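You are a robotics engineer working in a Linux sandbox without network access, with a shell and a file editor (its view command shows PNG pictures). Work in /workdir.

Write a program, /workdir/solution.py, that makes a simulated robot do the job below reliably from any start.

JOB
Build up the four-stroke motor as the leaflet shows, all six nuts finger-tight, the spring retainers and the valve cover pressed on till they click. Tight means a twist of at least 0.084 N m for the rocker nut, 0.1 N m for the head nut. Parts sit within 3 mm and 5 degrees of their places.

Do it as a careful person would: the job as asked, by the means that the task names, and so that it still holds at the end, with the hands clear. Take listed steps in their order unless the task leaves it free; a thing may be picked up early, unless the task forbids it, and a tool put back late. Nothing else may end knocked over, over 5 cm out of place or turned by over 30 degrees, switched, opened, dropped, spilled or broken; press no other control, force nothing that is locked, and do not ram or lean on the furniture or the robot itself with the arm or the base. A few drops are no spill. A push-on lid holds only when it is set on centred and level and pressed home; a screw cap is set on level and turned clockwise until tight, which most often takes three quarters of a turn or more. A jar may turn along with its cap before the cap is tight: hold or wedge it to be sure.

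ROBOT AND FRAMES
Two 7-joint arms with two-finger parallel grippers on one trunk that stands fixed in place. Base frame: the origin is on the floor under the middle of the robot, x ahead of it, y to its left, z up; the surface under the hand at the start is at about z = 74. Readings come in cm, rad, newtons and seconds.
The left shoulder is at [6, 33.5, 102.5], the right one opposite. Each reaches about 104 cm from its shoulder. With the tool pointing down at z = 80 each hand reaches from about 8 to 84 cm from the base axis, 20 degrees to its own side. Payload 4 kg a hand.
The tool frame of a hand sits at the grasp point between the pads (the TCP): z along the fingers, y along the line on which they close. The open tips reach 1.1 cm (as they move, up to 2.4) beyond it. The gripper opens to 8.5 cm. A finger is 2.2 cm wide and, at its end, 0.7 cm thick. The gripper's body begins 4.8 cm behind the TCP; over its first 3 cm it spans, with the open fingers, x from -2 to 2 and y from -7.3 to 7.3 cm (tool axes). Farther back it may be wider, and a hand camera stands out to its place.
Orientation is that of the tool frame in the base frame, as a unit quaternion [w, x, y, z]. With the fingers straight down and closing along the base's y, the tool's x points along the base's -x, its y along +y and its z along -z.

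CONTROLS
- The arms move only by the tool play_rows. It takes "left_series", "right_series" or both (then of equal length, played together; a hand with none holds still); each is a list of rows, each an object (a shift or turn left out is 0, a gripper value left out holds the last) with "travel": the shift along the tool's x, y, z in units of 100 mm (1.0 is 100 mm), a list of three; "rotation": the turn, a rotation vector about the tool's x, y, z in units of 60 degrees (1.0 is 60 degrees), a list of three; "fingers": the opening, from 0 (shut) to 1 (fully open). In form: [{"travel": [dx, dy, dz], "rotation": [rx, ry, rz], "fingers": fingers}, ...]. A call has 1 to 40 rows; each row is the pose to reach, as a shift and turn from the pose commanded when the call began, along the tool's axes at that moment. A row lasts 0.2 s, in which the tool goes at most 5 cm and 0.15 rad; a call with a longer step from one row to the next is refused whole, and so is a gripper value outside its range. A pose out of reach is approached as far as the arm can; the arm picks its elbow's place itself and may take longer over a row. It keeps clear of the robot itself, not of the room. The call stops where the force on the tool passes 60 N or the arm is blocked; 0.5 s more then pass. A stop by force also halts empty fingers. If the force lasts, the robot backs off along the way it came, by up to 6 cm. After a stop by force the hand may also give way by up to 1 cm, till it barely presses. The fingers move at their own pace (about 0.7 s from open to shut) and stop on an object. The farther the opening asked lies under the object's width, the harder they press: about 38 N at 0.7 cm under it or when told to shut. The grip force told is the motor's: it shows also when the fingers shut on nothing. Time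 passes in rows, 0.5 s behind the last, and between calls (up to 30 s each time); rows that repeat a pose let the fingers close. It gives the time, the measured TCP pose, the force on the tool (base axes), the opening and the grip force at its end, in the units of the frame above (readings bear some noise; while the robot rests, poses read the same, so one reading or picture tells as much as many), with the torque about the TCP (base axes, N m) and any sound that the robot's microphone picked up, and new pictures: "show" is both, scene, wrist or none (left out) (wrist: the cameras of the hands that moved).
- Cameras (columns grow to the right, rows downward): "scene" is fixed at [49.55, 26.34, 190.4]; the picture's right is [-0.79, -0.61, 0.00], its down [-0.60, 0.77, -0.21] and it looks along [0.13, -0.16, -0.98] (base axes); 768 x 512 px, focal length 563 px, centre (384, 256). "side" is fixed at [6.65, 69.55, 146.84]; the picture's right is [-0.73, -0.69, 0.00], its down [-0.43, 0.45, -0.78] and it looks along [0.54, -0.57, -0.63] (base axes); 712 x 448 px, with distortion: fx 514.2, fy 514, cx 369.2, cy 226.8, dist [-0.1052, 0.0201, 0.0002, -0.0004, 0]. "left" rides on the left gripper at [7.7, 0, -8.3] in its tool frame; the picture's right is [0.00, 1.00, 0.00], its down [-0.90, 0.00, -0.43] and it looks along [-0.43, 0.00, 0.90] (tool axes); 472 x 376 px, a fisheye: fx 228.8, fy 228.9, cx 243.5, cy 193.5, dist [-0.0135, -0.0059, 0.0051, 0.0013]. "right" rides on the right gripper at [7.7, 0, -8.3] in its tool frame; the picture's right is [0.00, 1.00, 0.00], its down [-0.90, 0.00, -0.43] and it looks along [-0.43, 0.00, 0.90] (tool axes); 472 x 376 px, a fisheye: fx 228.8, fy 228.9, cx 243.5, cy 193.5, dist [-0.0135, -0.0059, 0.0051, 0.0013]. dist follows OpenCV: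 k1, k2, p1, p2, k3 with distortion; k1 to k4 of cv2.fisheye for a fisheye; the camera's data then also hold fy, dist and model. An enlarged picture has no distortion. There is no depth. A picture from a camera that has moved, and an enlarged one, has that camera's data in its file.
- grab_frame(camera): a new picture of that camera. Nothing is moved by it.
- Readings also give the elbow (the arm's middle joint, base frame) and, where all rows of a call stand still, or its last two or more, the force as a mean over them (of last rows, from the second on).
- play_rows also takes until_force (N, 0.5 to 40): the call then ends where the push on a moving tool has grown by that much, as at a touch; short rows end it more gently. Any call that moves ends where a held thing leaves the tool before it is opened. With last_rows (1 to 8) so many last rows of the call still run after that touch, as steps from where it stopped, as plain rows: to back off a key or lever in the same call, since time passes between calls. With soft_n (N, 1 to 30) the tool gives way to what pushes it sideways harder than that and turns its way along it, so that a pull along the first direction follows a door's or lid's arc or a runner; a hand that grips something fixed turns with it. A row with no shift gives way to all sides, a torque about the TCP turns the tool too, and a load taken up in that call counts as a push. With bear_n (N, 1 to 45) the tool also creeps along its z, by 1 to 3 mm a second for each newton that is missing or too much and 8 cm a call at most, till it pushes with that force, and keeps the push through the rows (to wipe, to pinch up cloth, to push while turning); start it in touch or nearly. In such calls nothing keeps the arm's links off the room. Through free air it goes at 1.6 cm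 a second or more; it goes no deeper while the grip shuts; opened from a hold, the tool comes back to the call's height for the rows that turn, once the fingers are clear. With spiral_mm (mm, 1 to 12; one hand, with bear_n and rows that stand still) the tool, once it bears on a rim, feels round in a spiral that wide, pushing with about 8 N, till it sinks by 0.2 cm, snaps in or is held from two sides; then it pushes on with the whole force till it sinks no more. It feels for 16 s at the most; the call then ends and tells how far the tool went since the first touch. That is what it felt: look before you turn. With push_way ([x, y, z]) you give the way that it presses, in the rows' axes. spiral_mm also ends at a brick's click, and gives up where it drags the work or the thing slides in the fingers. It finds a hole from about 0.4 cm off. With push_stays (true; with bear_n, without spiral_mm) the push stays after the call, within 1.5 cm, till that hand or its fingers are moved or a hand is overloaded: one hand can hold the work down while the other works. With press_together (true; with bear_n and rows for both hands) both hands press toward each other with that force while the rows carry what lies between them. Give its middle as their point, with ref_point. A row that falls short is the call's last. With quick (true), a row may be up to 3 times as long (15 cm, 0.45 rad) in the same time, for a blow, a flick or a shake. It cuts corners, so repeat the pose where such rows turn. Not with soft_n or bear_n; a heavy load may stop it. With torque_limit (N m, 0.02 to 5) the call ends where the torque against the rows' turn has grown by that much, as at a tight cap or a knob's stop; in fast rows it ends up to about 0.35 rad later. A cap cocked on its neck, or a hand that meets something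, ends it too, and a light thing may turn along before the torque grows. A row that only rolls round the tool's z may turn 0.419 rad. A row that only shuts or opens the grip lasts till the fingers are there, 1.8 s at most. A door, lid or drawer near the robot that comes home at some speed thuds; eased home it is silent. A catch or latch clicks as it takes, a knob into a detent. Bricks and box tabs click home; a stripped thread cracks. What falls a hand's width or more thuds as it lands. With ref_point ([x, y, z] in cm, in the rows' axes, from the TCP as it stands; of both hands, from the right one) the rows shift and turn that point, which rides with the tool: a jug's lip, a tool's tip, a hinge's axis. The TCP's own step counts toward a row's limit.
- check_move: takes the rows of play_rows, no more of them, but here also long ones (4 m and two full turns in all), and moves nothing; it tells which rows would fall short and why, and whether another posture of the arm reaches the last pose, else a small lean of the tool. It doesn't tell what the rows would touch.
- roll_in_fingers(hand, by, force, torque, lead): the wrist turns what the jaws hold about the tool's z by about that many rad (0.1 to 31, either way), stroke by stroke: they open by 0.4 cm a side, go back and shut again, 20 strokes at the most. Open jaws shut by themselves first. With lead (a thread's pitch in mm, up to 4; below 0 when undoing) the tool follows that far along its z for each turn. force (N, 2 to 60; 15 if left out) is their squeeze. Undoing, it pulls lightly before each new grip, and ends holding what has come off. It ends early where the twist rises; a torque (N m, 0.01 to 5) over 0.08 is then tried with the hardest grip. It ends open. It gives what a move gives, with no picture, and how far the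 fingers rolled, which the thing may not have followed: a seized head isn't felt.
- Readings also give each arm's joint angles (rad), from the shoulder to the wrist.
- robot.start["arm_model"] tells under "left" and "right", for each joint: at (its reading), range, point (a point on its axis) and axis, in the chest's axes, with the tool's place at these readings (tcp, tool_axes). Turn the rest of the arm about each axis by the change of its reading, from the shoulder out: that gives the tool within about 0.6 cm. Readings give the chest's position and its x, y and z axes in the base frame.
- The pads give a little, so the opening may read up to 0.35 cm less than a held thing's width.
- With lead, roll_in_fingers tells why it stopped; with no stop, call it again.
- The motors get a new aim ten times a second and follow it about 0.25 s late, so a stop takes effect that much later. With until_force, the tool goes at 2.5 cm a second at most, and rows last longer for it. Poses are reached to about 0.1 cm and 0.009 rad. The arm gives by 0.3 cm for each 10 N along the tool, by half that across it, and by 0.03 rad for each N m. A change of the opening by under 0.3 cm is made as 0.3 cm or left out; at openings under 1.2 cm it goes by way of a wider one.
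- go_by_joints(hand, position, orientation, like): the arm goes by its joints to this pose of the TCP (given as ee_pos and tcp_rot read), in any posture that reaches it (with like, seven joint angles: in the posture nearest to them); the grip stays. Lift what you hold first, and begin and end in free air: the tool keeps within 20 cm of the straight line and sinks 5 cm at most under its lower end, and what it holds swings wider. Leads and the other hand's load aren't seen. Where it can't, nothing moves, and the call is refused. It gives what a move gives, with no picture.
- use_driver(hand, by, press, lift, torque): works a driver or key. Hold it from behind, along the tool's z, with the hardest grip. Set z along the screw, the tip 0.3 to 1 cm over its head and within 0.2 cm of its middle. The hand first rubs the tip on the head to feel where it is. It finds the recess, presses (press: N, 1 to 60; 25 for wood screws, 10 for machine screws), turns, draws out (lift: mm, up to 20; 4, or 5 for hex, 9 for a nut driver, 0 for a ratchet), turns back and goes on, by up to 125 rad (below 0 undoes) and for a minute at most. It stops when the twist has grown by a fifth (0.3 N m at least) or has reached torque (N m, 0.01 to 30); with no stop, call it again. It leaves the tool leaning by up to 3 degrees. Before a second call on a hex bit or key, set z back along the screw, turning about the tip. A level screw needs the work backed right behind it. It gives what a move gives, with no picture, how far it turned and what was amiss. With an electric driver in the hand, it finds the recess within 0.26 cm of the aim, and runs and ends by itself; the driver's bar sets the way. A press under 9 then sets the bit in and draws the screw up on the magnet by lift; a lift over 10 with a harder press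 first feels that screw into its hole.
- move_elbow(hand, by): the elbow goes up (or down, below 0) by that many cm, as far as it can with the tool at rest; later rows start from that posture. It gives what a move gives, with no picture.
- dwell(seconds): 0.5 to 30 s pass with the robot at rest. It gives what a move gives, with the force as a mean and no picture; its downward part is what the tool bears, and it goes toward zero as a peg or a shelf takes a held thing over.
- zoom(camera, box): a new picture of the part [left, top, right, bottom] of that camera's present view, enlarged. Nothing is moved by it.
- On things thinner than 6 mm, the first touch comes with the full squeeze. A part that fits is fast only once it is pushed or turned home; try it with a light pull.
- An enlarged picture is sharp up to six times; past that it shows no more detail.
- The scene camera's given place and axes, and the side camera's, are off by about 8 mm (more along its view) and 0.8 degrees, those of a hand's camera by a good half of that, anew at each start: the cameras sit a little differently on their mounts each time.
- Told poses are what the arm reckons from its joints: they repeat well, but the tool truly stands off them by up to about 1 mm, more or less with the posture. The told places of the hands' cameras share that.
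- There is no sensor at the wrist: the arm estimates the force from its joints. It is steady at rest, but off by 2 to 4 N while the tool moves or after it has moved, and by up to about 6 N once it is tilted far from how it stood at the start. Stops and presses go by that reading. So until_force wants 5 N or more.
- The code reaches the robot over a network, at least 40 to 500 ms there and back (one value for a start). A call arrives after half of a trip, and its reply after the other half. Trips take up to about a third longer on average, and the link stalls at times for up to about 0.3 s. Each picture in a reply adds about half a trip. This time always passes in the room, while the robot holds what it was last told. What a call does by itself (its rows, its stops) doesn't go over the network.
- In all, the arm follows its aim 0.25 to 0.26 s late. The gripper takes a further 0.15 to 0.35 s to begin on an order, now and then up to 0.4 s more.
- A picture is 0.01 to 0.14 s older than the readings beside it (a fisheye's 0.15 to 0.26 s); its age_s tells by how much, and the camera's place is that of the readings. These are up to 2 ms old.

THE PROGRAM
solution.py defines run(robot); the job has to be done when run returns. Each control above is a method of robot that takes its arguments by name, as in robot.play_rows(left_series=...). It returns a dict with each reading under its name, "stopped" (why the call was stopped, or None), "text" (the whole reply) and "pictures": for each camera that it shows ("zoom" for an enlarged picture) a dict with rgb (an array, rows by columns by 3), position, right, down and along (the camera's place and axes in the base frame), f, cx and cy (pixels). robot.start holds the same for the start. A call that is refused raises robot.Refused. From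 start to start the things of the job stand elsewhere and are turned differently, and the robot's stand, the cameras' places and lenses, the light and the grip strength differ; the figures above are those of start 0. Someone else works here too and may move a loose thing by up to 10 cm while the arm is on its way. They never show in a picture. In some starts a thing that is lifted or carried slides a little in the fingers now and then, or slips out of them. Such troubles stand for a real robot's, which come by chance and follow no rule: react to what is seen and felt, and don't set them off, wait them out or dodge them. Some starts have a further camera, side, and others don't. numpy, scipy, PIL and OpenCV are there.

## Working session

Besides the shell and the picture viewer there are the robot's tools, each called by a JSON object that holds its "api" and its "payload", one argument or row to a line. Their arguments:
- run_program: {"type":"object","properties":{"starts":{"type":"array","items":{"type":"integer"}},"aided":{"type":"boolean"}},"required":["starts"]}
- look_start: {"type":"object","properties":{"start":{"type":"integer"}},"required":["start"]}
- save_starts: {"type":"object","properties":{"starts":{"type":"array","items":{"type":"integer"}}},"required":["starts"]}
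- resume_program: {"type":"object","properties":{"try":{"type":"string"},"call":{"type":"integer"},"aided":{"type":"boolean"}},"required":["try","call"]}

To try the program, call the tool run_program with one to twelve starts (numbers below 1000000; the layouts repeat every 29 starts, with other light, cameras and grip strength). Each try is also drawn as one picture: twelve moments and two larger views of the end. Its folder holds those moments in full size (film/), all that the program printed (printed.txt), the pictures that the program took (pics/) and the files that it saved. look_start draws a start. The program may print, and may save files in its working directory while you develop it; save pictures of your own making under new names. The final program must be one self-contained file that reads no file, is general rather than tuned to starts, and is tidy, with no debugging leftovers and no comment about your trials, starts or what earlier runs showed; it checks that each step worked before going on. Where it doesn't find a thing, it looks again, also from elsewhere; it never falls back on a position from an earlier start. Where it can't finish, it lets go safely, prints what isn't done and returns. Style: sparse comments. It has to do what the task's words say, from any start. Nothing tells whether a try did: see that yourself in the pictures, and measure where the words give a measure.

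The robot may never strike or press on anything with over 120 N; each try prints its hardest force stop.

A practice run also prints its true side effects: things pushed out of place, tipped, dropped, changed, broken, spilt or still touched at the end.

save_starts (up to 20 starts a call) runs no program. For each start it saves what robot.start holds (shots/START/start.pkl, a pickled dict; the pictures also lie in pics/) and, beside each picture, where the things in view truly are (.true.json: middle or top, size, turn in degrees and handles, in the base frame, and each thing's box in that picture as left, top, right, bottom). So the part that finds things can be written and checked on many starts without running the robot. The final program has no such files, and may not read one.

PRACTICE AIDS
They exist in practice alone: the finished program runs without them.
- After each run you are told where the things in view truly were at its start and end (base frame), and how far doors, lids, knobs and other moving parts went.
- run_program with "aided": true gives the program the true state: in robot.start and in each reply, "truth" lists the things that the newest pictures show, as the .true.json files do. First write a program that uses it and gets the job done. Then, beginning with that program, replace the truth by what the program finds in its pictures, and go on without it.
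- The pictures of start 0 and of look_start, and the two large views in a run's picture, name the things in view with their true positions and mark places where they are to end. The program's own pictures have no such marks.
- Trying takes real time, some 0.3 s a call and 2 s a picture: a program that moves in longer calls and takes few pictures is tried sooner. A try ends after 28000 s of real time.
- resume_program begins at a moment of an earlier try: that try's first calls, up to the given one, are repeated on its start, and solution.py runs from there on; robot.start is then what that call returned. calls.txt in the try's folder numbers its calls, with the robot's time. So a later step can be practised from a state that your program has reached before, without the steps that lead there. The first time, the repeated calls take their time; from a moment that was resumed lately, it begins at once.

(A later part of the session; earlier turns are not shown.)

```bash
cd /workdir; cat src/10_geom.py src/15_shape.py src/17_kinds.py
```

```text
"""Builds up the four-stroke motor with both arms, guided by the hand cameras. Lengths in cm."""
import itertools
from dataclasses import dataclass, field
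from functools import cached_property, lru_cache

import cv2
import numpy as np
from scipy import ndimage
from scipy.spatial import ConvexHull
from scipy.spatial.transform import Rotation

TABLE = 74.0
EX, EY, UP = np.eye(3)


class Trouble(Exception):
    """A step did not work out."""


class Lost(Trouble):
    """The held part has left the fingers."""


# ---------------------------------------------------------------- geometry

def vec(*values):
    return np.array(values, float)


def norm(v):
    return float(np.linalg.norm(v))


def unit(v):
    return v / (np.linalg.norm(v, axis=-1, keepdims=True) + 1e-12)


def turn(rotvec):
    return Rotation.from_rotvec(rotvec).as_matrix()


def rotvec(R):
    return Rotation.from_matrix(R).as_rotvec()


def tipping(a, b):
    """The shortest turn that takes direction a to direction b."""
    axis = np.cross(a, b)
    return turn(unit(axis) * np.arctan2(norm(axis), a @ b))


def about_z(angle):
    c, s = np.cos(angle), np.sin(angle)
    return np.array([[c, -s, 0], [s, c, 0], [0, 0, 1]])


def wrap(angle, period=2 * np.pi):
    return (angle + period / 2) % period - period / 2


def heading(v):
    return float(np.arctan2(v[1], v[0]))


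class Pose:
    def __init__(self, p=(0, 0, 0), R=None):
        self.p = np.array(p, float)
        self.R = np.eye(3) if R is None else R

    def __matmul__(self, other):
        return Pose(self(other.p), self.R @ other.R)

    def __call__(self, points):
        return np.asarray(points, float) @ self.R.T + self.p

    def inv(self):
        return Pose(-self.R.T @ self.p, self.R.T)

    def moved(self, shift):
        return Pose(self.p + shift, self.R)

    def raised(self, height):
        return self.moved(height * UP)

    def turned(self, R, centre=None):
        centre = self.p if centre is None else centre
        return Pose(centre + R @ (self.p - centre), R @ self.R)

    @property
    def yaw(self):
        return heading(self.R[:, 0])


def flat(x, y, z, yaw=0.0):
    return Pose((x, y, z), about_z(yaw))


def downward(yaw, tilt=0.0):
    """Tool axes with the fingers down. At yaw 0 the camera is on the robot's side; tilt raises it."""
    return about_z(yaw) @ np.diag([-1.0, 1.0, -1.0]) @ turn(tilt * EY)


def tip_depth(width):
    return np.sqrt(5.75 ** 2 - (width / 2 - 0.57) ** 2) - 3.3


# ---------------------------------------------------------------- shapes

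def ring(r, n, x=0.0, y=0.0):
    angle = (np.arange(n) + 0.5) * 2 * np.pi / n
    return np.column_stack([x + r * np.cos(angle), y + r * np.sin(angle)])


def oblong(x0, x1, y0, y1, r=0.0):
    corners = [(x1 - r, y1 - r), (x0 + r, y1 - r), (x0 + r, y0 + r), (x1 - r, y0 + r)]
    angles = np.pi / 2 * (np.linspace(0, 1, 4) if r else vec(0))
    return np.array([(x + r * np.cos(a), y + r * np.sin(a))
                     for i, (x, y) in enumerate(corners) for a in angles + i * np.pi / 2])


def level(points, z):
    return np.column_stack([points, np.full(len(points), z)])


def pairs(x, *ys):
    return [(side * x, y) for y in ys for side in (-1, 1)]


class Shape:
    """Convex bodies, with the edges and round flanks that show on them."""

    def __init__(self, step):
        self.step, self.bodies, self.edges, self.tubes, self.balls = step, [], [], [], []

    def line(self, a, b):
        a, b = np.array(a, float), np.array(b, float)
        n = max(1, round(norm(b - a) / self.step))
        return np.stack([a + (b - a) * (np.arange(n)[:, None] + 0.5) / n, np.tile(unit(b - a), (n, 1))], axis=1)

    def trace(self, points, closed=True):
        for a, b in zip(points, list(points[1:]) + [points[0]] * closed):
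            self.edges.extend(self.line(a, b))
        return self

    def hole(self, x, y, r, *heights):
        spokes = level(ring(1, max(12, round(6.3 * r / self.step))), 0)
        self.edges += [(vec(x, y, z) + r * s, np.cross(UP, s)) for z in heights for s in spokes]
        return self

    def solid(self, *corners):
        self.bodies.append(np.vstack(corners).astype(float))
        return self

    def prism(self, polygon, z0, z1):
        low, high = level(polygon, z0), level(polygon, z1)
        if len(polygon) <= 6:
            for a, b in zip(low, high):
                self.edges.extend(self.line(a, b))
        return self.trace(low).trace(high).solid(low, high)

    def peg(self, x, y, r, z0, z1):
        self.tubes.append((vec(x, y, z0), vec(x, y, z1), r))
        return self.hole(x, y, r, z0, z1).solid(*(level(ring(r, 16 if r > 0.8 else 8, x, y), z) for z in (z0, z1)))

    def add(self, other, pose):
        self.bodies += [pose(body) for body in other.bodies]
        self.edges += [(pose(point), pose.R @ tangent) for point, tangent in other.edges]
        self.tubes += [(pose(a), pose(b), r) for a, b, r in other.tubes]
        return self

    @cached_property
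    def corners(self):
        return np.vstack(self.bodies)

    @cached_property
    def centre(self):
        return (self.corners.min(axis=0) + self.corners.max(axis=0)) / 2

    @cached_property
    def radius(self):
        return float(np.linalg.norm(self.corners - self.centre, axis=1).max())

    @cached_property
    def planes(self):
        faces = [np.unique(ConvexHull(body).equations.round(4) + 0.0, axis=0) for body in self.bodies]
        return np.float32(np.vstack(faces)), np.cumsum([0] + [len(f) for f in faces[:-1]])

    @cached_property
    def fixed_edges(self):
        return np.array(self.edges).reshape(-1, 2, 3)

    @cached_property
    def skin(self):
        """Points all over its surface, a step apart."""
        points = []
        for body in self.bodies:
            for triangle in body[ConvexHull(body).simplices]:
                n = int(np.ceil(np.linalg.norm(triangle - np.roll(triangle, 1, axis=0), axis=1).max() / self.step))
                points.append(np.array([(i, j, n - i - j) for i in range(n + 1) for j in range(n + 1 - i)]) / n @ triangle)
        points = np.vstack(self.bodies + points)
        return points[np.unique((points / self.step).round(), axis=0, return_index=True)[1]]

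    def hides(self, points, eye, skin=-0.025):
        hidden = np.zeros(len(points), bool)
        near = np.linalg.norm(np.cross(unit(points - eye), self.centre - eye), axis=1) < self.radius + 0.1
        if near.any():
            planes, first = self.planes
            height = planes[:, :3] @ np.float32(points[near].T) + planes[:, 3:] - np.float32(skin)
            fall = height - (planes @ np.float32([*eye, 1]) - np.float32(skin))[:, None] + np.float32(1e-6)
            enter = np.maximum.reduceat(np.where(fall > 0, height / fall, 0), first)
            leave = np.minimum.reduceat(np.where(fall < 0, height / fall, 1), first)
            hidden[near] = (np.maximum(enter, 0) < leave).any(axis=0)
        return hidden

    def outline(self, eye, most=2000):
        """Points and tangents of all that shows from the eye."""
        edges = [self.fixed_edges]
        for a, b, r in self.tubes:
            axis = (b - a) / norm(b - a)
            across = eye - a - axis * (axis @ (eye - a))
            if norm(across) > r + 0.15 * norm(eye - b):
                c, across, along = r / norm(across), across / norm(across), self.line(a, b)
                aside = np.sqrt(1 - c * c) * (axis[[1, 2, 0]] * across[[2, 0, 1]] - axis[[2, 0, 1]] * across[[1, 2, 0]])
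                edges += [along + np.array([r * (c * across + side * aside), 0 * UP]) for side in (-1, 1)]
        for centre, r in self.balls:
            sight = unit(eye - centre)
            spokes = level(ring(1, 32), 0) @ tipping(UP, sight).T
            edges.append(np.stack([centre + r * spokes, np.cross(sight, spokes)], axis=1))
        edges = np.concatenate(edges)
        edges = edges[np.linspace(0, len(edges) - 1, min(len(edges), most)).astype(int)]
        edges = edges[~self.hides(edges[:, 0], eye)]
        return edges[:, 0], edges[:, 1]


ALONG_X = Pose(R=turn(np.pi / 2 * EY))
ALONG_Y = Pose(R=turn(-np.pi / 2 * EX))
UPSIDE_DOWN = Pose(R=turn(np.pi * EY))

# The motor's frame lies on the table under the block: x along its long side, y toward the push rods.
BLOCK_TOP, DECK = 9.2, 12.4
STUDS, ROD_HOLES = pairs(5.2, 3.8, -3.8), pairs(1.9, 2.6)
ROCKER_STUDS, VALVES = pairs(1.9, 0.0), pairs(1.9, -2.6)
HEXAGON = ring(0.75, 6)
ROD_LENGTH = 11.1


def block_shape():
    shape = Shape(0.3).prism(oblong(-9.5, 9.5, -6.6, 6.6, 0.8), 0, 0.7)
    top = oblong(-6.4, 6.4, -5.2, 5.2, 1.0)
    shape.trace(level(top, BLOCK_TOP)).solid(level(top, 0.7), level(top, BLOCK_TOP))
    shape.hole(0, -1.3, 2.6, BLOCK_TOP)
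    for x, y in ROD_HOLES:
        shape.hole(x, y, 0.46, BLOCK_TOP)
    for x, y in STUDS:
        shape.peg(x, y, 0.39, BLOCK_TOP, BLOCK_TOP + 3.0).peg(x, y, 0.37, BLOCK_TOP + 3.0, BLOCK_TOP + 4.0)
    for x, y in pairs(8.0, 5.0, -5.0):
        shape.solid(*(level(ring(0.8, 8, x, y), z) for z in (0.7, 1.4)))
    return shape.add(Shape(0.3).peg(0, 0, 1.9, 6.0, 6.7).peg(0, 0, 0.7, 6.7, 8.7), ALONG_X.raised(2.95))


def gasket_shape():
    shape = Shape(0.25).prism(oblong(-6.3, 6.3, -5.1, 5.1, 1.0), 0, 0.2)
    shape.hole(0, -1.3, 2.7, 0.2).hole(0, -1.3, 3.0, 0.2)
    for (x, y), r in zip(STUDS + ROD_HOLES, [0.47] * 4 + [0.6] * 2):
        shape.hole(x, y, r, 0.2)
    return shape


def valve_gear_shape(step):
    """The inner part of the head."""
    shape = Shape(step).solid(*(level(oblong(-6.4, 6.4, -5.2, 5.2, 1.0), z) for z in (0, 3.0)))
    shape.prism(oblong(-2.7, 2.7, -1.1, 1.7), 3.0, 4.25).trace(level(oblong(-2.55, 2.55, -0.95, 1.55), 4.4))
    shape.trace(level(oblong(-3.33, 3.33, -4.0, 4.0, 0.4), 3.47))
    for wall in ((3.2, 3.5, -4.1, 4.1), (-3.5, -3.2, -4.1, 4.1), (-3.4, 3.4, 3.85, 4.15), (-3.4, 3.4, -4.15, -3.85)):
        shape.solid(level(oblong(*wall), 3.0), level(oblong(*wall), 3.47))
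    for x, y in ROD_HOLES:
        shape.hole(x, y, 0.5, 3.0)
    for x, y in ROCKER_STUDS:
        shape.peg(x, y, 0.5, 4.4, 6.35).peg(x, y, 0.3, 6.35, 7.38).peg(x, y, 0.21, 7.38, 7.5)
    for x, y in VALVES:
        shape.peg(x, y, 0.6, 3.0, 3.7).peg(x, y, 0.3, 3.8, 6.35).peg(x, y, 0.21, 6.35, 6.45)
    return shape


def head_shape():
    shape, top = valve_gear_shape(0.25), oblong(-6.4, 6.4, -5.2, 5.2, 1.0)
    shape.trace(level(top, 3.0)).trace(level(top, 0))
    for x, y in STUDS:
        shape.hole(x, y, 0.47, 3.0)
    plug = Shape(0.25).peg(0, 0, 0.8, -6.0, -5.2).peg(0, 0, 0.52, -7.8, -6.0).peg(0, 0, 0.2, -8.6, -7.8)
    ports = Shape(0.25).peg(0, 0, 1.0, 6.4, 7.0).peg(0, 0, 1.0, -7.0, -6.4)
    return shape.add(plug, ALONG_Y.raised(1.5)).add(ports, ALONG_X.moved(vec(0, -1.3, 1.5)))


def stud_ends_shape():
    """The block's studs where they stand out of the head."""
    shape = Shape(0.05)
    for x, y in STUDS:
        shape.hole(x, y, 0.47, 3.0).peg(x, y, 0.38, 3.0, 3.7).hole(x, y, 0.29, 3.9)
    return shape


def plate_shape():
    shape = Shape(0.15).prism(oblong(-2.8, 2.8, -0.9, 3.4, 0.4), 0, 0.25)
    for (x, y), r in zip(ROCKER_STUDS + ROD_HOLES, (0.58, 0.58, 0.41, 0.41)):
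        shape.hole(x, y, r, 0.25)
    return shape.prism(oblong(-0.65, 0.65, 0.6, 0.9), 0.25, 1.7)


def rod_shape():
    shape, ends = Shape(0.2), (0.3 * UP, (ROD_LENGTH - 0.3) * UP)
    shape.tubes, shape.balls = [(*ends, 0.3)], [(end, 0.3) for end in ends]
    return shape.solid(*(level(ring(0.3, 12), z) for z in (0.3, ROD_LENGTH - 0.3)), [0 * UP, ROD_LENGTH * UP])


def rocker_shape():
    shape = Shape(0.15).prism(oblong(-0.85, 0.85, -3.2, 3.2, 0.3), 0, 0.25).hole(0, 0, 0.35, 0, 0.25)
    side = [(0, -3.0), (-0.6, -3.0), (-1.2, -1.0), (-1.2, 1.0), (-0.6, 3.0), (0, 3.0)]
    return shape.add(Shape(0.15).prism(side, 0.65, 0.85).prism(side, -0.85, -0.65), ALONG_X)


def cover_shape():
    shape = Shape(0.3).prism(oblong(-3.8, 3.8, -4.4, 4.4, 0.7), 0, 6.0)
    return shape.prism(oblong(-1.0, 1.0, -2.5, 2.5, 0.3), 6.0, 7.15).trace(level(oblong(-0.7, 0.7, -2.2, 2.2), 7.45))


def head_nut_shape():
    return Shape(0.1).peg(0, 0, 0.85, 0, 0.15).prism(HEXAGON, 0.15, 1.6).hole(0, 0, 0.44, 0, 1.6)


def rocker_nut_shape():
    return Shape(0.1).peg(0, 0, 0.55, 0, 0.98).prism(HEXAGON, 0.98, 1.89).hole(0, 0, 0.33, 0, 1.89)


def retainer_shape():
    return Shape(0.1).peg(0, 0, 1.05, 0, 0.6).hole(0, 0, 0.9, 0.75).solid(level(ring(1.05, 16), 0.6), level(ring(0.9, 16), 0.75)).hole(0, 0, 0.33, 0, 0.75)


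@lru_cache(maxsize=None)
def pads_shape(width):
    """The finger pads as the hand camera sees them."""
    shape, tip = Shape(0.2), tip_depth(width) - 0.42
    root = tip - 3.37
    for side in (-1, 1):
        inner, rubber, outer = side * (width / 2 + vec(0, 0.15, 0.65))
        for x, y in ((1.1, outer), (1.1, rubber), (-1.1, inner)):
            shape.trace([(x, y, root + 0.1), (x, y, tip - 0.1)], False)
        for z in (root, tip):
            shape.add(Shape(0.05).trace([(1.1, rubber, z), (1.1, outer, z)], False), Pose())
        shape.solid(*(level(oblong(-1.1, 1.1, inner, outer), z) for z in (root, tip)))
    return shape


@lru_cache(maxsize=None)
def finger_shape(width):
    shape, tip = Shape(0.3), tip_depth(width)

    def section(x, y0, y1, z):
        return level(oblong(-x, x, y0, y1), z)

    for side in (-1, 1):
        inner, outer, bracket, knee, elbow = side * (width / 2 + vec(0, 0.65, 1.3, 3.05, 6.4 - 0.4 * width))
        shape.solid(section(1.1, inner, outer, tip), section(1.1, inner, outer, tip - 3.75))
        shape.solid(section(0.7, outer, bracket, tip - 0.65), section(1.35, inner, knee, tip - 4.5))
        shape.solid(section(1.35, inner, knee, tip - 4.5), section(1.9, side * 0.5, elbow, -6.0), section(1.9, side * 0.5, elbow, -8.0))
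    return shape


@lru_cache(maxsize=None)
def wrist_shape():
    shape = Shape(1.2)
    for box, z0, z1 in (((-2, 2, -4.1, 4.1), -8.3, -4.8), ((-5.5, 9.8, -2.2, 2.2), -12.5, -8.0), ((0, 8, -4.6, 4.6), -18, -13)):
        shape.solid(level(oblong(*box), z0), level(oblong(*box), z1))
    return shape.solid(level(ring(4.0, 12), -8.3), level(ring(4.8, 12), -13), level(ring(4.8, 12), -34))


# ---------------------------------------------------------------- the parts

UPRIGHT = Pose()
ON_ITS_SIDE = ALONG_X


@dataclass
class Grip:
    """Where the pads take a part. They close along its y, turned by yaw, and stay above the floor."""
    centre: tuple
    yaw: float
    width: float
    floor: float
    slant: float
    pinch: float = 0.8
    gap: float = 1.0
    turning: bool = False


@dataclass(eq=False)
class Kind:
    name: str
    count: int
    colour: str
    size: float
    shape: Shape
    period: float = 2 * np.pi
    grips: tuple = ()
    laid_out: Pose = UPRIGHT
    fallen: tuple = ()

    def resting(self, attitude):
        """The pose over the table's origin in which it rests in that attitude."""
        corners = attitude(self.shape.corners)
        middle = attitude(self.shape.centre)
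        return attitude.moved(vec(-middle[0], -middle[1], attitude.p[2] - corners[:, 2].min()))

    def guesses(self, spot, attitude, grain):
        period = self.period if abs(attitude.R[2, 2]) > 0.9 else 2 * np.pi
        yaws = np.linspace(0, period, max(1, int(period * self.shape.radius / grain / 2.2)), endpoint=False)
        return [flat(spot[0], spot[1], TABLE, yaw) @ self.resting(attitude) for yaw in yaws]


@dataclass(eq=False)
class Part:
    kind: Kind
    pose: Pose
    quality: float = 0.0
    mounted: bool = False

    @property
    def body(self):
        return self.kind.shape, self.pose

    @property
    def centre(self):
        return self.pose(self.kind.shape.centre)


ACROSS = np.pi / 2
BLOCK = Kind("block", 1, "grey", 8.5, block_shape())
HOLDER = Kind("rod holder", 1, "pale", 3.0, Shape(0.2).prism(oblong(-3.9, 3.9, -1.8, 1.8), 0, 3.6), np.pi)
PEG_STAND = Kind("peg stand", 1, "pale", 2.2, Shape(0.2).prism(oblong(-2.2, 2.2, -2.2, 2.2), 0, 1.2).peg(0, 0, 0.6, 1.2, 3.0), ACROSS)
GASKET = Kind("gasket", 1, "green", 6.0, gasket_shape(), laid_out=UPRIGHT.raised(1.6), fallen=(UPRIGHT,), grips=(
    Grip((0, 3.14, 0.1), 0, 3.9, -0.3, 9, 0.4, 0.9),
    *(Grip((x, -1.3, 0.1), ACROSS, 3.82, -0.3, 9, 0.4, 0.9) for x in (-4.38, 4.38))))
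HEAD = Kind("head", 1, "grey", 6.5, head_shape(), grips=(
    Grip((0, 0.3, 3.8), 0, 2.8, 3.2, 4, gap=1.4), Grip((0, 0.3, 4.0), ACROSS, 5.4, 3.6, 12)))
HEAD_NUT = Kind("head nut", 4, "grey", 0.85, head_nut_shape(), np.pi / 3, fallen=(ON_ITS_SIDE, UPSIDE_DOWN), grips=(
    Grip((0, 0, 1.2), ACROSS, 1.3, 0.7, 6, 0.3, 1.1), Grip((0, 0, 1.0), 0, 1.5, 0.15, 0, 0.5, turning=True)))
PLATE = Kind("guide plate", 1, "brass", 2.7, plate_shape(), grips=(Grip((0, 0.75, 1.15), 0, 0.3, 0.5, 20, gap=1.3),))
ROD = Kind("push rod", 2, "grey", 1.4, rod_shape(), 0, fallen=(ON_ITS_SIDE,), grips=(
    Grip((0, 0, 10.55), 0, 0.6, 9.6, 45, gap=1.6), Grip((0, 0, 10.0), 0, 0.6, 8.8, 55, gap=1.4, turning=True)))
SPRING = Kind("spring", 2, "blue", 1.1, Shape(0.1).peg(0, 0, 1.0, 0, 2.4).hole(0, 0, 0.72, 0, 2.4), 0, fallen=(ON_ITS_SIDE,), grips=(
    Grip((0, 0, 1.85), 0, 2.0, 1.3, 16, 0.3), Grip((0, 0, 1.5), 0, 2.0, 0.15, 0, 0.3, turning=True)))
RETAINER = Kind("retainer", 2, "brass", 1.05, retainer_shape(), 0, fallen=(UPSIDE_DOWN,), grips=(
    Grip((0, 0, 0.4), 0, 2.1, 0.1, 9), Grip((0, 0, 0.4), 0, 2.1, 0.1, 0, turning=True)))
ROCKER = Kind("rocker", 2, "grey", 1.9, rocker_shape(), np.pi, fallen=(ON_ITS_SIDE, UPSIDE_DOWN), grips=(
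    Grip((0, 0, 0.75), ACROSS, 1.7, 0.2, 20), Grip((0, 0, 0.45), 0, 6.4, 0.1, 0, turning=True)))
ROCKER_NUT = Kind("rocker nut", 2, "brass", 0.9, rocker_nut_shape(), np.pi / 3, laid_out=ON_ITS_SIDE, fallen=(UPRIGHT, UPSIDE_DOWN), grips=(
    Grip((0, 0, 1.55), ACROSS, 1.3, 1.12, 6, 0.3, 1.1), Grip((0, 0, 1.43), 0, 1.5, 0.15, 0, 0.5, turning=True)))
COVER = Kind("cover", 1, "red", 4.8, cover_shape(), np.pi, grips=(Grip((0, 0, 6.85), ACROSS, 2.0, 6.2, 25, gap=1.4),))
LARGE, SMALL = (BLOCK, HEAD, GASKET, COVER, PLATE, HOLDER, PEG_STAND), (ROCKER, SPRING, RETAINER, ROCKER_NUT, HEAD_NUT)
```

```bash
cd /workdir; cat src/20_view.py src/25_fit.py src/27_detect.py
```

```text
# ---------------------------------------------------------------- pictures

class View:
    """A pinhole picture with its camera's pose."""

    def __init__(self, rgb, pose, f, centre, tool=None, width=8.5):
        self.rgb, self.pose, self.f, self.centre = rgb, pose, f, np.array(centre, float)
        self.tool, self.width, self.trends = tool, width, {}
        self.smooth = cv2.GaussianBlur(np.sqrt(rgb.astype(np.float32) * 255), (0, 0), 0.9)

    def pixel(self, points):
        local = (np.asarray(points, float) - self.pose.p) @ self.pose.R
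        return self.f * local[..., :2] / np.maximum(local[..., 2:], 0.1) + self.centre

    def on_level(self, pixels, z):
        flat_ray = (np.asarray(pixels, float) - self.centre) / self.f
        ray = np.concatenate([flat_ray, np.ones_like(flat_ray[..., :1])], axis=-1) @ self.pose.R.T
        return self.pose.p + ray * (z - self.pose.p[2]) / np.minimum(ray[..., 2:], -1e-3)

    def shows(self, pixels, border=3):
        size = vec(*self.rgb.shape[1::-1])
        return np.all((pixels >= border) & (pixels <= size - 1 - border), axis=-1)

    def scale(self, point):
        """Pixels to a cm at this point."""
        return self.f / np.maximum((point - self.pose.p) @ self.pose.R[:, 2], 0.1)

    def sideways(self, points, normals):
        """The way in which each point must move to shift its pixel along the normal."""
        local = (points - self.pose.p) @ self.pose.R
        return np.column_stack([normals, -np.sum(normals * local[:, :2], axis=1) / local[:, 2]]) @ self.pose.R.T

    def trend(self, blur):
        """The run of the edges at each pixel, as a doubled angle."""
        if blur not in self.trends:
            gx, gy = (cv2.Sobel(self.smooth, -1, dx, 1 - dx) / 8 for dx in (1, 0))
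            doubled = np.stack([np.sum(gx * gx - gy * gy, axis=2), np.sum(2 * gx * gy, axis=2)], axis=2)
            doubled /= np.sum(gx * gx + gy * gy, axis=2, keepdims=True) + 12
            self.trends[blur] = cv2.GaussianBlur(doubled, (0, 0), 0.8 * blur)
        return self.trends[blur]

    @cached_property
    def tint(self):
        """Red over green and green over blue, as logarithms, taken from those of the table's wood."""
        light = np.log(cv2.GaussianBlur(self.rgb.astype(np.float32), (0, 0), 1.2) + 6)
        tint = light[..., :2] - light[..., 1:]
        some = tint[::4, ::4].reshape(-1, 2)
        counts, reds, yellows = np.histogram2d(*some.T, bins=40, range=((0.1, 0.5), (0.15, 0.7)))
        i, j = np.unravel_index(ndimage.gaussian_filter(counts, 1.5).argmax(), counts.shape)
        wood = some[(np.abs(some - (reds[i], yellows[j])) < (0.06, 0.1)).all(axis=1)]
        return tint - (np.median(wood, axis=0) if len(wood) else np.float32((0.25, 0.35)))

    @cached_property
    def colours(self):
        red, warm, yellow = self.tint[..., 0], self.tint.sum(axis=2), self.tint[..., 1] - self.tint[..., 0]
        wood = ((np.abs(yellow) < 0.06) | (warm > 0.2) & (np.abs(yellow) < 0.14)) & (warm > -0.2)
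        sigma = 0.25 * self.scale(self.on_level(vec(*self.rgb.shape[1::-1]) / 2, TABLE))
        local = cv2.GaussianBlur(np.clip(yellow, -0.06, 0.06), (0, 0), min(sigma, 12))
        pale = (local > 0.024) & (yellow < 0.14) & (np.abs(warm) < 0.25)
        light = cv2.GaussianBlur(self.rgb[..., 0], (0, 0), 1.2)
        dark, glaring = light < 0.3 * np.percentile(light, 70), light > 235
        foreign = (warm < -0.3) & (self.tint[..., 1] < -0.17) | (red > 0.45) | dark & (warm < -0.1) | (yellow > 0.2) & (warm > 0.1) & ~glaring
        return {"grey": (yellow < -0.06) & (red < 0.15) & (warm > -0.8), "blue": (yellow < -0.18) & (warm < -0.65),
                "brass": (yellow > 0.15) & (red > -0.35), "green": (yellow > 0.25) & (red < -0.35), "red": red > 0.45,
                "pale": pale, "wood": wood, "foreign": foreign}

    def cover(self, things, margin=0.0):
        """The pixels that these (shape, pose) take up."""
        mask = np.zeros(self.rgb.shape[:2], np.uint8)
        for shape, pose in things:
            thickness = int(2 * margin * min(self.scale(pose(shape.centre)), 200))
            for body in shape.bodies:
                hull = cv2.convexHull(np.clip(self.pixel(pose(body)), -9000, 9000).round().astype(np.int32))
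                cv2.fillConvexPoly(mask, hull, 1)
                if thickness:
                    cv2.polylines(mask, [hull], True, 1, thickness)
        return mask > 0

    @property
    def hand(self):
        return finger_shape(round(self.width, 1)), self.tool

    @staticmethod
    def sample(image, pixels):
        shape = pixels.shape[:-1]
        u = pixels.reshape(-1, 2).astype(np.float32)
        count = len(u)
        u = np.pad(u, ((0, -count % 1024 if count else 1024), (0, 0))).reshape(-1, 1024, 2)
        out = cv2.remap(image, u[..., 0], u[..., 1], cv2.INTER_LINEAR, borderMode=cv2.BORDER_REPLICATE)
        return out.reshape((-1,) + image.shape[2:])[:count].reshape(shape + image.shape[2:])

    def project(self, points, tangents):
        pixels = self.pixel(points)
        along = unit(self.pixel(points + 0.01 * tangents) - pixels)
        return pixels, np.stack([-along[..., 1], along[..., 0]], axis=-1)

    def edge_offsets(self, pixels, normals, reach):
        """How far along each normal the best edge lies, and how strong it is."""
        steps = np.arange(-reach - 1.5, reach + 1.51, 0.5)
        profile = self.sample(self.smooth, pixels[:, None] + steps[:, None] * normals[:, None])
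        slope = np.linalg.norm(profile[:, 3:] - profile[:, :-3], axis=2) / 1.5
        steps = steps[:-3] + 0.75
        inner = slope[:, 1:-1]
        peak = (inner >= slope[:, 2:]) & (inner > slope[:, :-2])
        merit = peak * np.sqrt(inner) * np.exp(-0.5 * (steps[1:-1] / reach) ** 2)
        k, i = merit.argmax(axis=1) + 1, np.arange(len(pixels))
        a, b, c = slope[i, k - 1], slope[i, k], slope[i, k + 1]
        return steps[k] + 0.25 * (a - c) / np.minimum(a - 2 * b + c, -1e-6), b * (merit.max(axis=1) > 0)


def merge(tiles, centre, half):
    """One picture, looking straight down, from tiles that were taken at the same pose."""
    eye = tiles[0].pose.p
    f = float(np.mean([t.f for t in tiles]))
    per_cm = f / (eye[2] - TABLE)
    size = int(2 * half * per_cm)
    axes = np.column_stack([-EY, -EX, -UP])
    middle = size / 2 - per_cm * ((centre - eye) @ axes)[:2]
    whole = View(np.zeros((1, 1, 3)), Pose(eye, axes), f, middle)
    ground = whole.on_level(np.stack(np.meshgrid(np.arange(size), np.arange(size)), axis=-1), TABLE)
    total, weight = np.zeros((size, size, 3), np.float32), np.zeros((size, size), np.float32)
    for tile in tiles:
        pixels = tile.pixel(ground)
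        colour = tile.sample(tile.rgb.astype(np.float32), pixels)
        inside = np.minimum(pixels, vec(*tile.rgb.shape[1::-1]) - 1 - pixels).min(axis=-1)
        share = np.clip(inside / 30, 0, 1).astype(np.float32) ** 2
        both = (share > 0.05) & (weight > 0.05)
        if both.sum() > 200:
            colour *= np.median((total[both] / weight[both, None] + 1) / (colour[both] + 1), axis=0)
        total += colour * share[..., None]
        weight += share
    rgb = np.clip(total / np.maximum(weight, 1e-6)[..., None], 0, 255).astype(np.uint8)
    return View(rgb, whole.pose, f, middle, tiles[0].tool, tiles[0].width)


# ---------------------------------------------------------------- finding shapes in pictures

def visible(view, shape, pose, screens=(), most=2000):
    """The shape's edges that the view shows, as points, pixels and normals. Screens: (shape, pose) in the way."""
    points, tangents = shape.outline(pose.inv()(view.pose.p), most)
    points, tangents = pose(points), tangents @ pose.R.T
    pixels, normals = view.project(points, tangents)
    keep = view.shows(pixels) & (np.abs(np.sum(tangents * unit(points - view.pose.p), axis=1)) < 0.97)
    for other, place in screens:
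        keep &= ~other.hides(place.inv()(points), place.inv()(view.pose.p), 0.04)
    return points[keep], pixels[keep], normals[keep]


def fit(sights, pose, slack, axes=np.eye(3), reach=0.4, pivot=None, prior=None):
    """Draws a pose onto the edges of sights (view, shape, screens); slack is its likely error along and about the axes."""
    prior = prior or pose
    pivot = sights[0][1].centre if pivot is None else pivot
    stiffness = np.maximum(slack, 1e-4) ** -2.0
    finest = 2.5 / sights[0][0].scale(pose(sights[0][1].centre))
    for span in [*np.geomspace(max(reach, finest), finest, 5), finest]:
        centre, rows, offsets, weights = pose(pivot), [], [], []
        for view, shape, screens in sights:
            points, pixels, normals = visible(view, shape, pose, screens)
            found, strength = view.edge_offsets(pixels, normals, span * view.scale(pose(shape.centre)))
            way = view.sideways(points, normals)
            rows.append(np.hstack([way @ axes, np.cross(points - centre, way) @ axes]))
            offsets.append(found / view.scale(points))
            weights.append(strength / (strength + 3))
        rows, offsets, weights = map(np.concatenate, (rows, offsets, weights))
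        drift = np.concatenate([(centre - prior(pivot)) @ axes, rotvec(pose.R @ prior.R.T) @ axes])
        step = np.zeros(6)
        for scale in span * vec(1, 0.6, 0.4, 0.4):
            w = weights / (1 + ((offsets - rows @ step) / scale) ** 2) ** 2 * 30 / (weights.sum() + 10) / (0.015 + span / 5) ** 2
            step = np.linalg.solve(rows.T * w @ rows + np.diag(stiffness), rows.T @ (w * offsets) - stiffness * drift)
        pose = pose.turned(turn(axes @ step[3:]), centre).moved(axes @ step[:3])
    return pose


def agreement(view, shape, pose, screens=()):
    """How well the shape's edges are matched, from 0 to 1, and how many of them are in sight."""
    _, pixels, normals = visible(view, shape, pose, screens)
    if len(pixels) < 8:
        return 0.0, len(pixels)
    grain = max(1.0, 0.025 * view.scale(pose.p))
    bearing = normals @ (1, 1j)
    trend = view.sample(view.trend(1), pixels[:, None] + grain * vec(-1, 0, 1)[:, None] * normals[:, None]) @ (1, 1j)
    return float(np.mean((trend * bearing.conj()[:, None] ** 2).real.max(axis=1))), len(pixels)


def search(view, shape, poses, radius, grain, screens=(), pivot=None):
    """Slides each of the poses about within the radius; gives (score, pose), best first."""
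    pivot = shape.centre if pivot is None else pivot
    per_cm = view.scale(poses[0](pivot))
    stride = max(1, int(grain * per_cm))
    trend = view.trend(stride)[::stride, ::stride] @ np.array([1, 1j], np.complex64)
    n = int(np.ceil(radius * per_cm / stride))
    windows = np.lib.stride_tricks.sliding_window_view(np.pad(trend, n), (2 * n + 1, 2 * n + 1))
    found = []
    for pose in poses:
        _, pixels, normals = visible(view, shape, pose, screens, 300)
        if len(pixels) < 8:
            continue
        u, v = np.minimum(np.round(pixels / stride).astype(int), np.array(trend.shape[::-1]) - 1).T
        score = np.tensordot(np.complex64(normals @ (1, -1j)) ** 2, windows[v, u], 1).real / (len(pixels) + 20)
        shift = (np.array(np.unravel_index(score.argmax(), score.shape))[::-1] - n) * stride
        centre = pose(pivot)
        found.append((float(score.max()), pose.moved(view.on_level(view.pixel(centre) + shift, centre[2]) - centre)))
    return sorted(found, key=lambda item: -item[0])


ON_TABLE = vec(0.5, 0.5, 0.01, 0.002, 0.002, 0.2)


def spots(view, kind, taken):
    """Places on the table where a patch of the kind's colour and size lies amid wood, with their merit."""
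    height = TABLE + kind.resting(kind.laid_out)(kind.shape.centre)[2]
    r = kind.size * view.f / (view.pose.p[2] - height)
    shrink = max(1, int(r / 4))

    def blurred(mask, sigma):
        return ndimage.gaussian_filter(cv2.blur(np.float32(mask), (shrink, shrink))[::shrink, ::shrink], sigma * r / shrink)

    patch = blurred(view.colours[kind.colour] & ~taken, 0.6)
    merit = patch * blurred(view.colours["wood"] & ~taken, 1.6) / (blurred(~taken, 1.6) + 0.01)
    merit *= np.minimum(1, blurred((np.linalg.norm(view.trend(1), axis=2) > 0.65) & ~taken, 1.0) * r / 4)
    peaks = np.argwhere((patch == ndimage.maximum_filter(patch, int(2 * r / shrink) + 1)) & (merit > 0.08))
    inner = [np.clip(np.min([u, v, len(patch) - v, patch.shape[1] - u]) * shrink / r, 0.3, 1) for v, u in peaks]
    return [(merit[v, u] * share, view.on_level(vec(u, v) * shrink, height)) for (v, u), share in zip(peaks, inner)]


def rating(view, part, screens):
    """How well edges and colour bear the part out in this view, from 0 to 1."""
    inside, hidden = view.cover([part.body]), view.cover(screens, 0.1)
    around = view.cover([part.body], 0.8) & ~view.cover([part.body], 0.3) & ~hidden
    colour = view.colours[part.kind.colour]
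    share, halo = (colour[mask].sum() / (mask.sum() + 1) for mask in (inside & ~hidden, around))
    return agreement(view, *part.body, screens)[0] * np.interp(share, (0, 0.3), (0.55, 1)) * (1 - 0.7 * halo)


def in_sight(view, part, screens):
    whole = len(part.kind.shape.outline(part.pose.inv()(view.pose.p))[0])
    return len(visible(view, *part.body, screens)[0]) / whole


def judge(part, views, screens):
    """Refines the part's pose on all views that show it, and rates it."""
    shares = np.array([in_sight(view, part, screens + [view.hand]) for view in views])
    best = [i for i in np.argsort(-shares)[:3] if shares[i] > max(0.3, 0.6 * shares.max())]
    sights = [(views[i], part.kind.shape, screens + [views[i].hand]) for i in best]
    if sights:
        part.pose = fit(sights, part.pose, ON_TABLE, reach=0.3)
        own = [Part(part.kind, fit([sight], part.pose, vec(0.2, 0.2, 0.02, 0, 0, 0.01), reach=0.25)) for sight in sights]
        ratings = [rating(view, seen, hiding) for seen, (view, _, hiding) in zip(own, sights)]
        part.quality = float((np.mean(ratings) + max(ratings)) / 2 * min(1, 0.3 + shares.max()))
    return part


def candidates(views, kind, known, fallen=False):
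    """All that might be a part of this kind on the table, apart from what is known."""
    screens = [part.body for part in known]
    offers = [(merit, spot, view) for view in views for merit, spot in spots(view, kind, view.cover(screens + [view.hand], 0.12))]
    grain, tried, found = np.clip(0.03 * kind.shape.radius, 0.07, 0.2), [], []
    for _, spot, view in sorted(offers, key=lambda offer: -offer[0]):
        if len(tried) >= (24 if kind in LARGE else 3 * kind.count + 8) or kind in LARGE and any(part.quality > 0.6 for part in found):
            break
        if spot[0] > 95 or any(norm(spot - other) < 0.3 * kind.size + 0.3 for other in tried):
            continue
        tried.append(spot)
        near = [part.body for part in known if norm(part.centre - spot) < part.kind.shape.radius + kind.shape.radius + 6]
        showing = [v for v in views if v.shows(v.pixel(spot), -50)]
        for attitude in (kind.laid_out,) + kind.fallen * fallen:
            best = search(view, kind.shape, kind.guesses(spot, attitude, grain), 0.4 + 0.6 * kind.size, grain, near + [view.hand])
            best = [pose for score, pose in best if score > 0.07]
            turned_round = [pose for pose in best if norm(rotvec(pose.R.T @ best[0].R)) > 1.2]
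            found += [judge(Part(kind, pose), showing, near) for pose in best[:1] + turned_round[:1]]
    return found


def overlap(a, b):
    return any(p.kind.shape.hides(p.pose.inv()([q.centre - 3 * UP]), p.pose.inv()(q.centre + 50 * UP), 0.2)[0] for p, q in ((a, b), (b, a)))


def detect(views, wanted, known, doubts=(), fallen=False):
    """The best candidates for the wanted kinds; a kind is listed as often as it is wanted."""
    wanted, found = list(wanted), []
    for group in ([BLOCK], [HEAD], [GASKET], [COVER], [PLATE], [HOLDER, PEG_STAND], SMALL + (ROD,) * fallen):
        offers = [part for kind in group if kind in wanted for part in candidates(views, kind, known + found, fallen)]
        for part in offers:
            part.quality -= 0.12 * sum(other.kind is part.kind and norm(other.centre - part.centre) < 1 for other in doubts)
        for part in sorted(offers, key=lambda part: -part.quality):
            if part.kind in wanted and part.quality > 0.25 and not any(overlap(part, other) for other in known + found):
                wanted.remove(part.kind)
                found.append(part)
    return found
```

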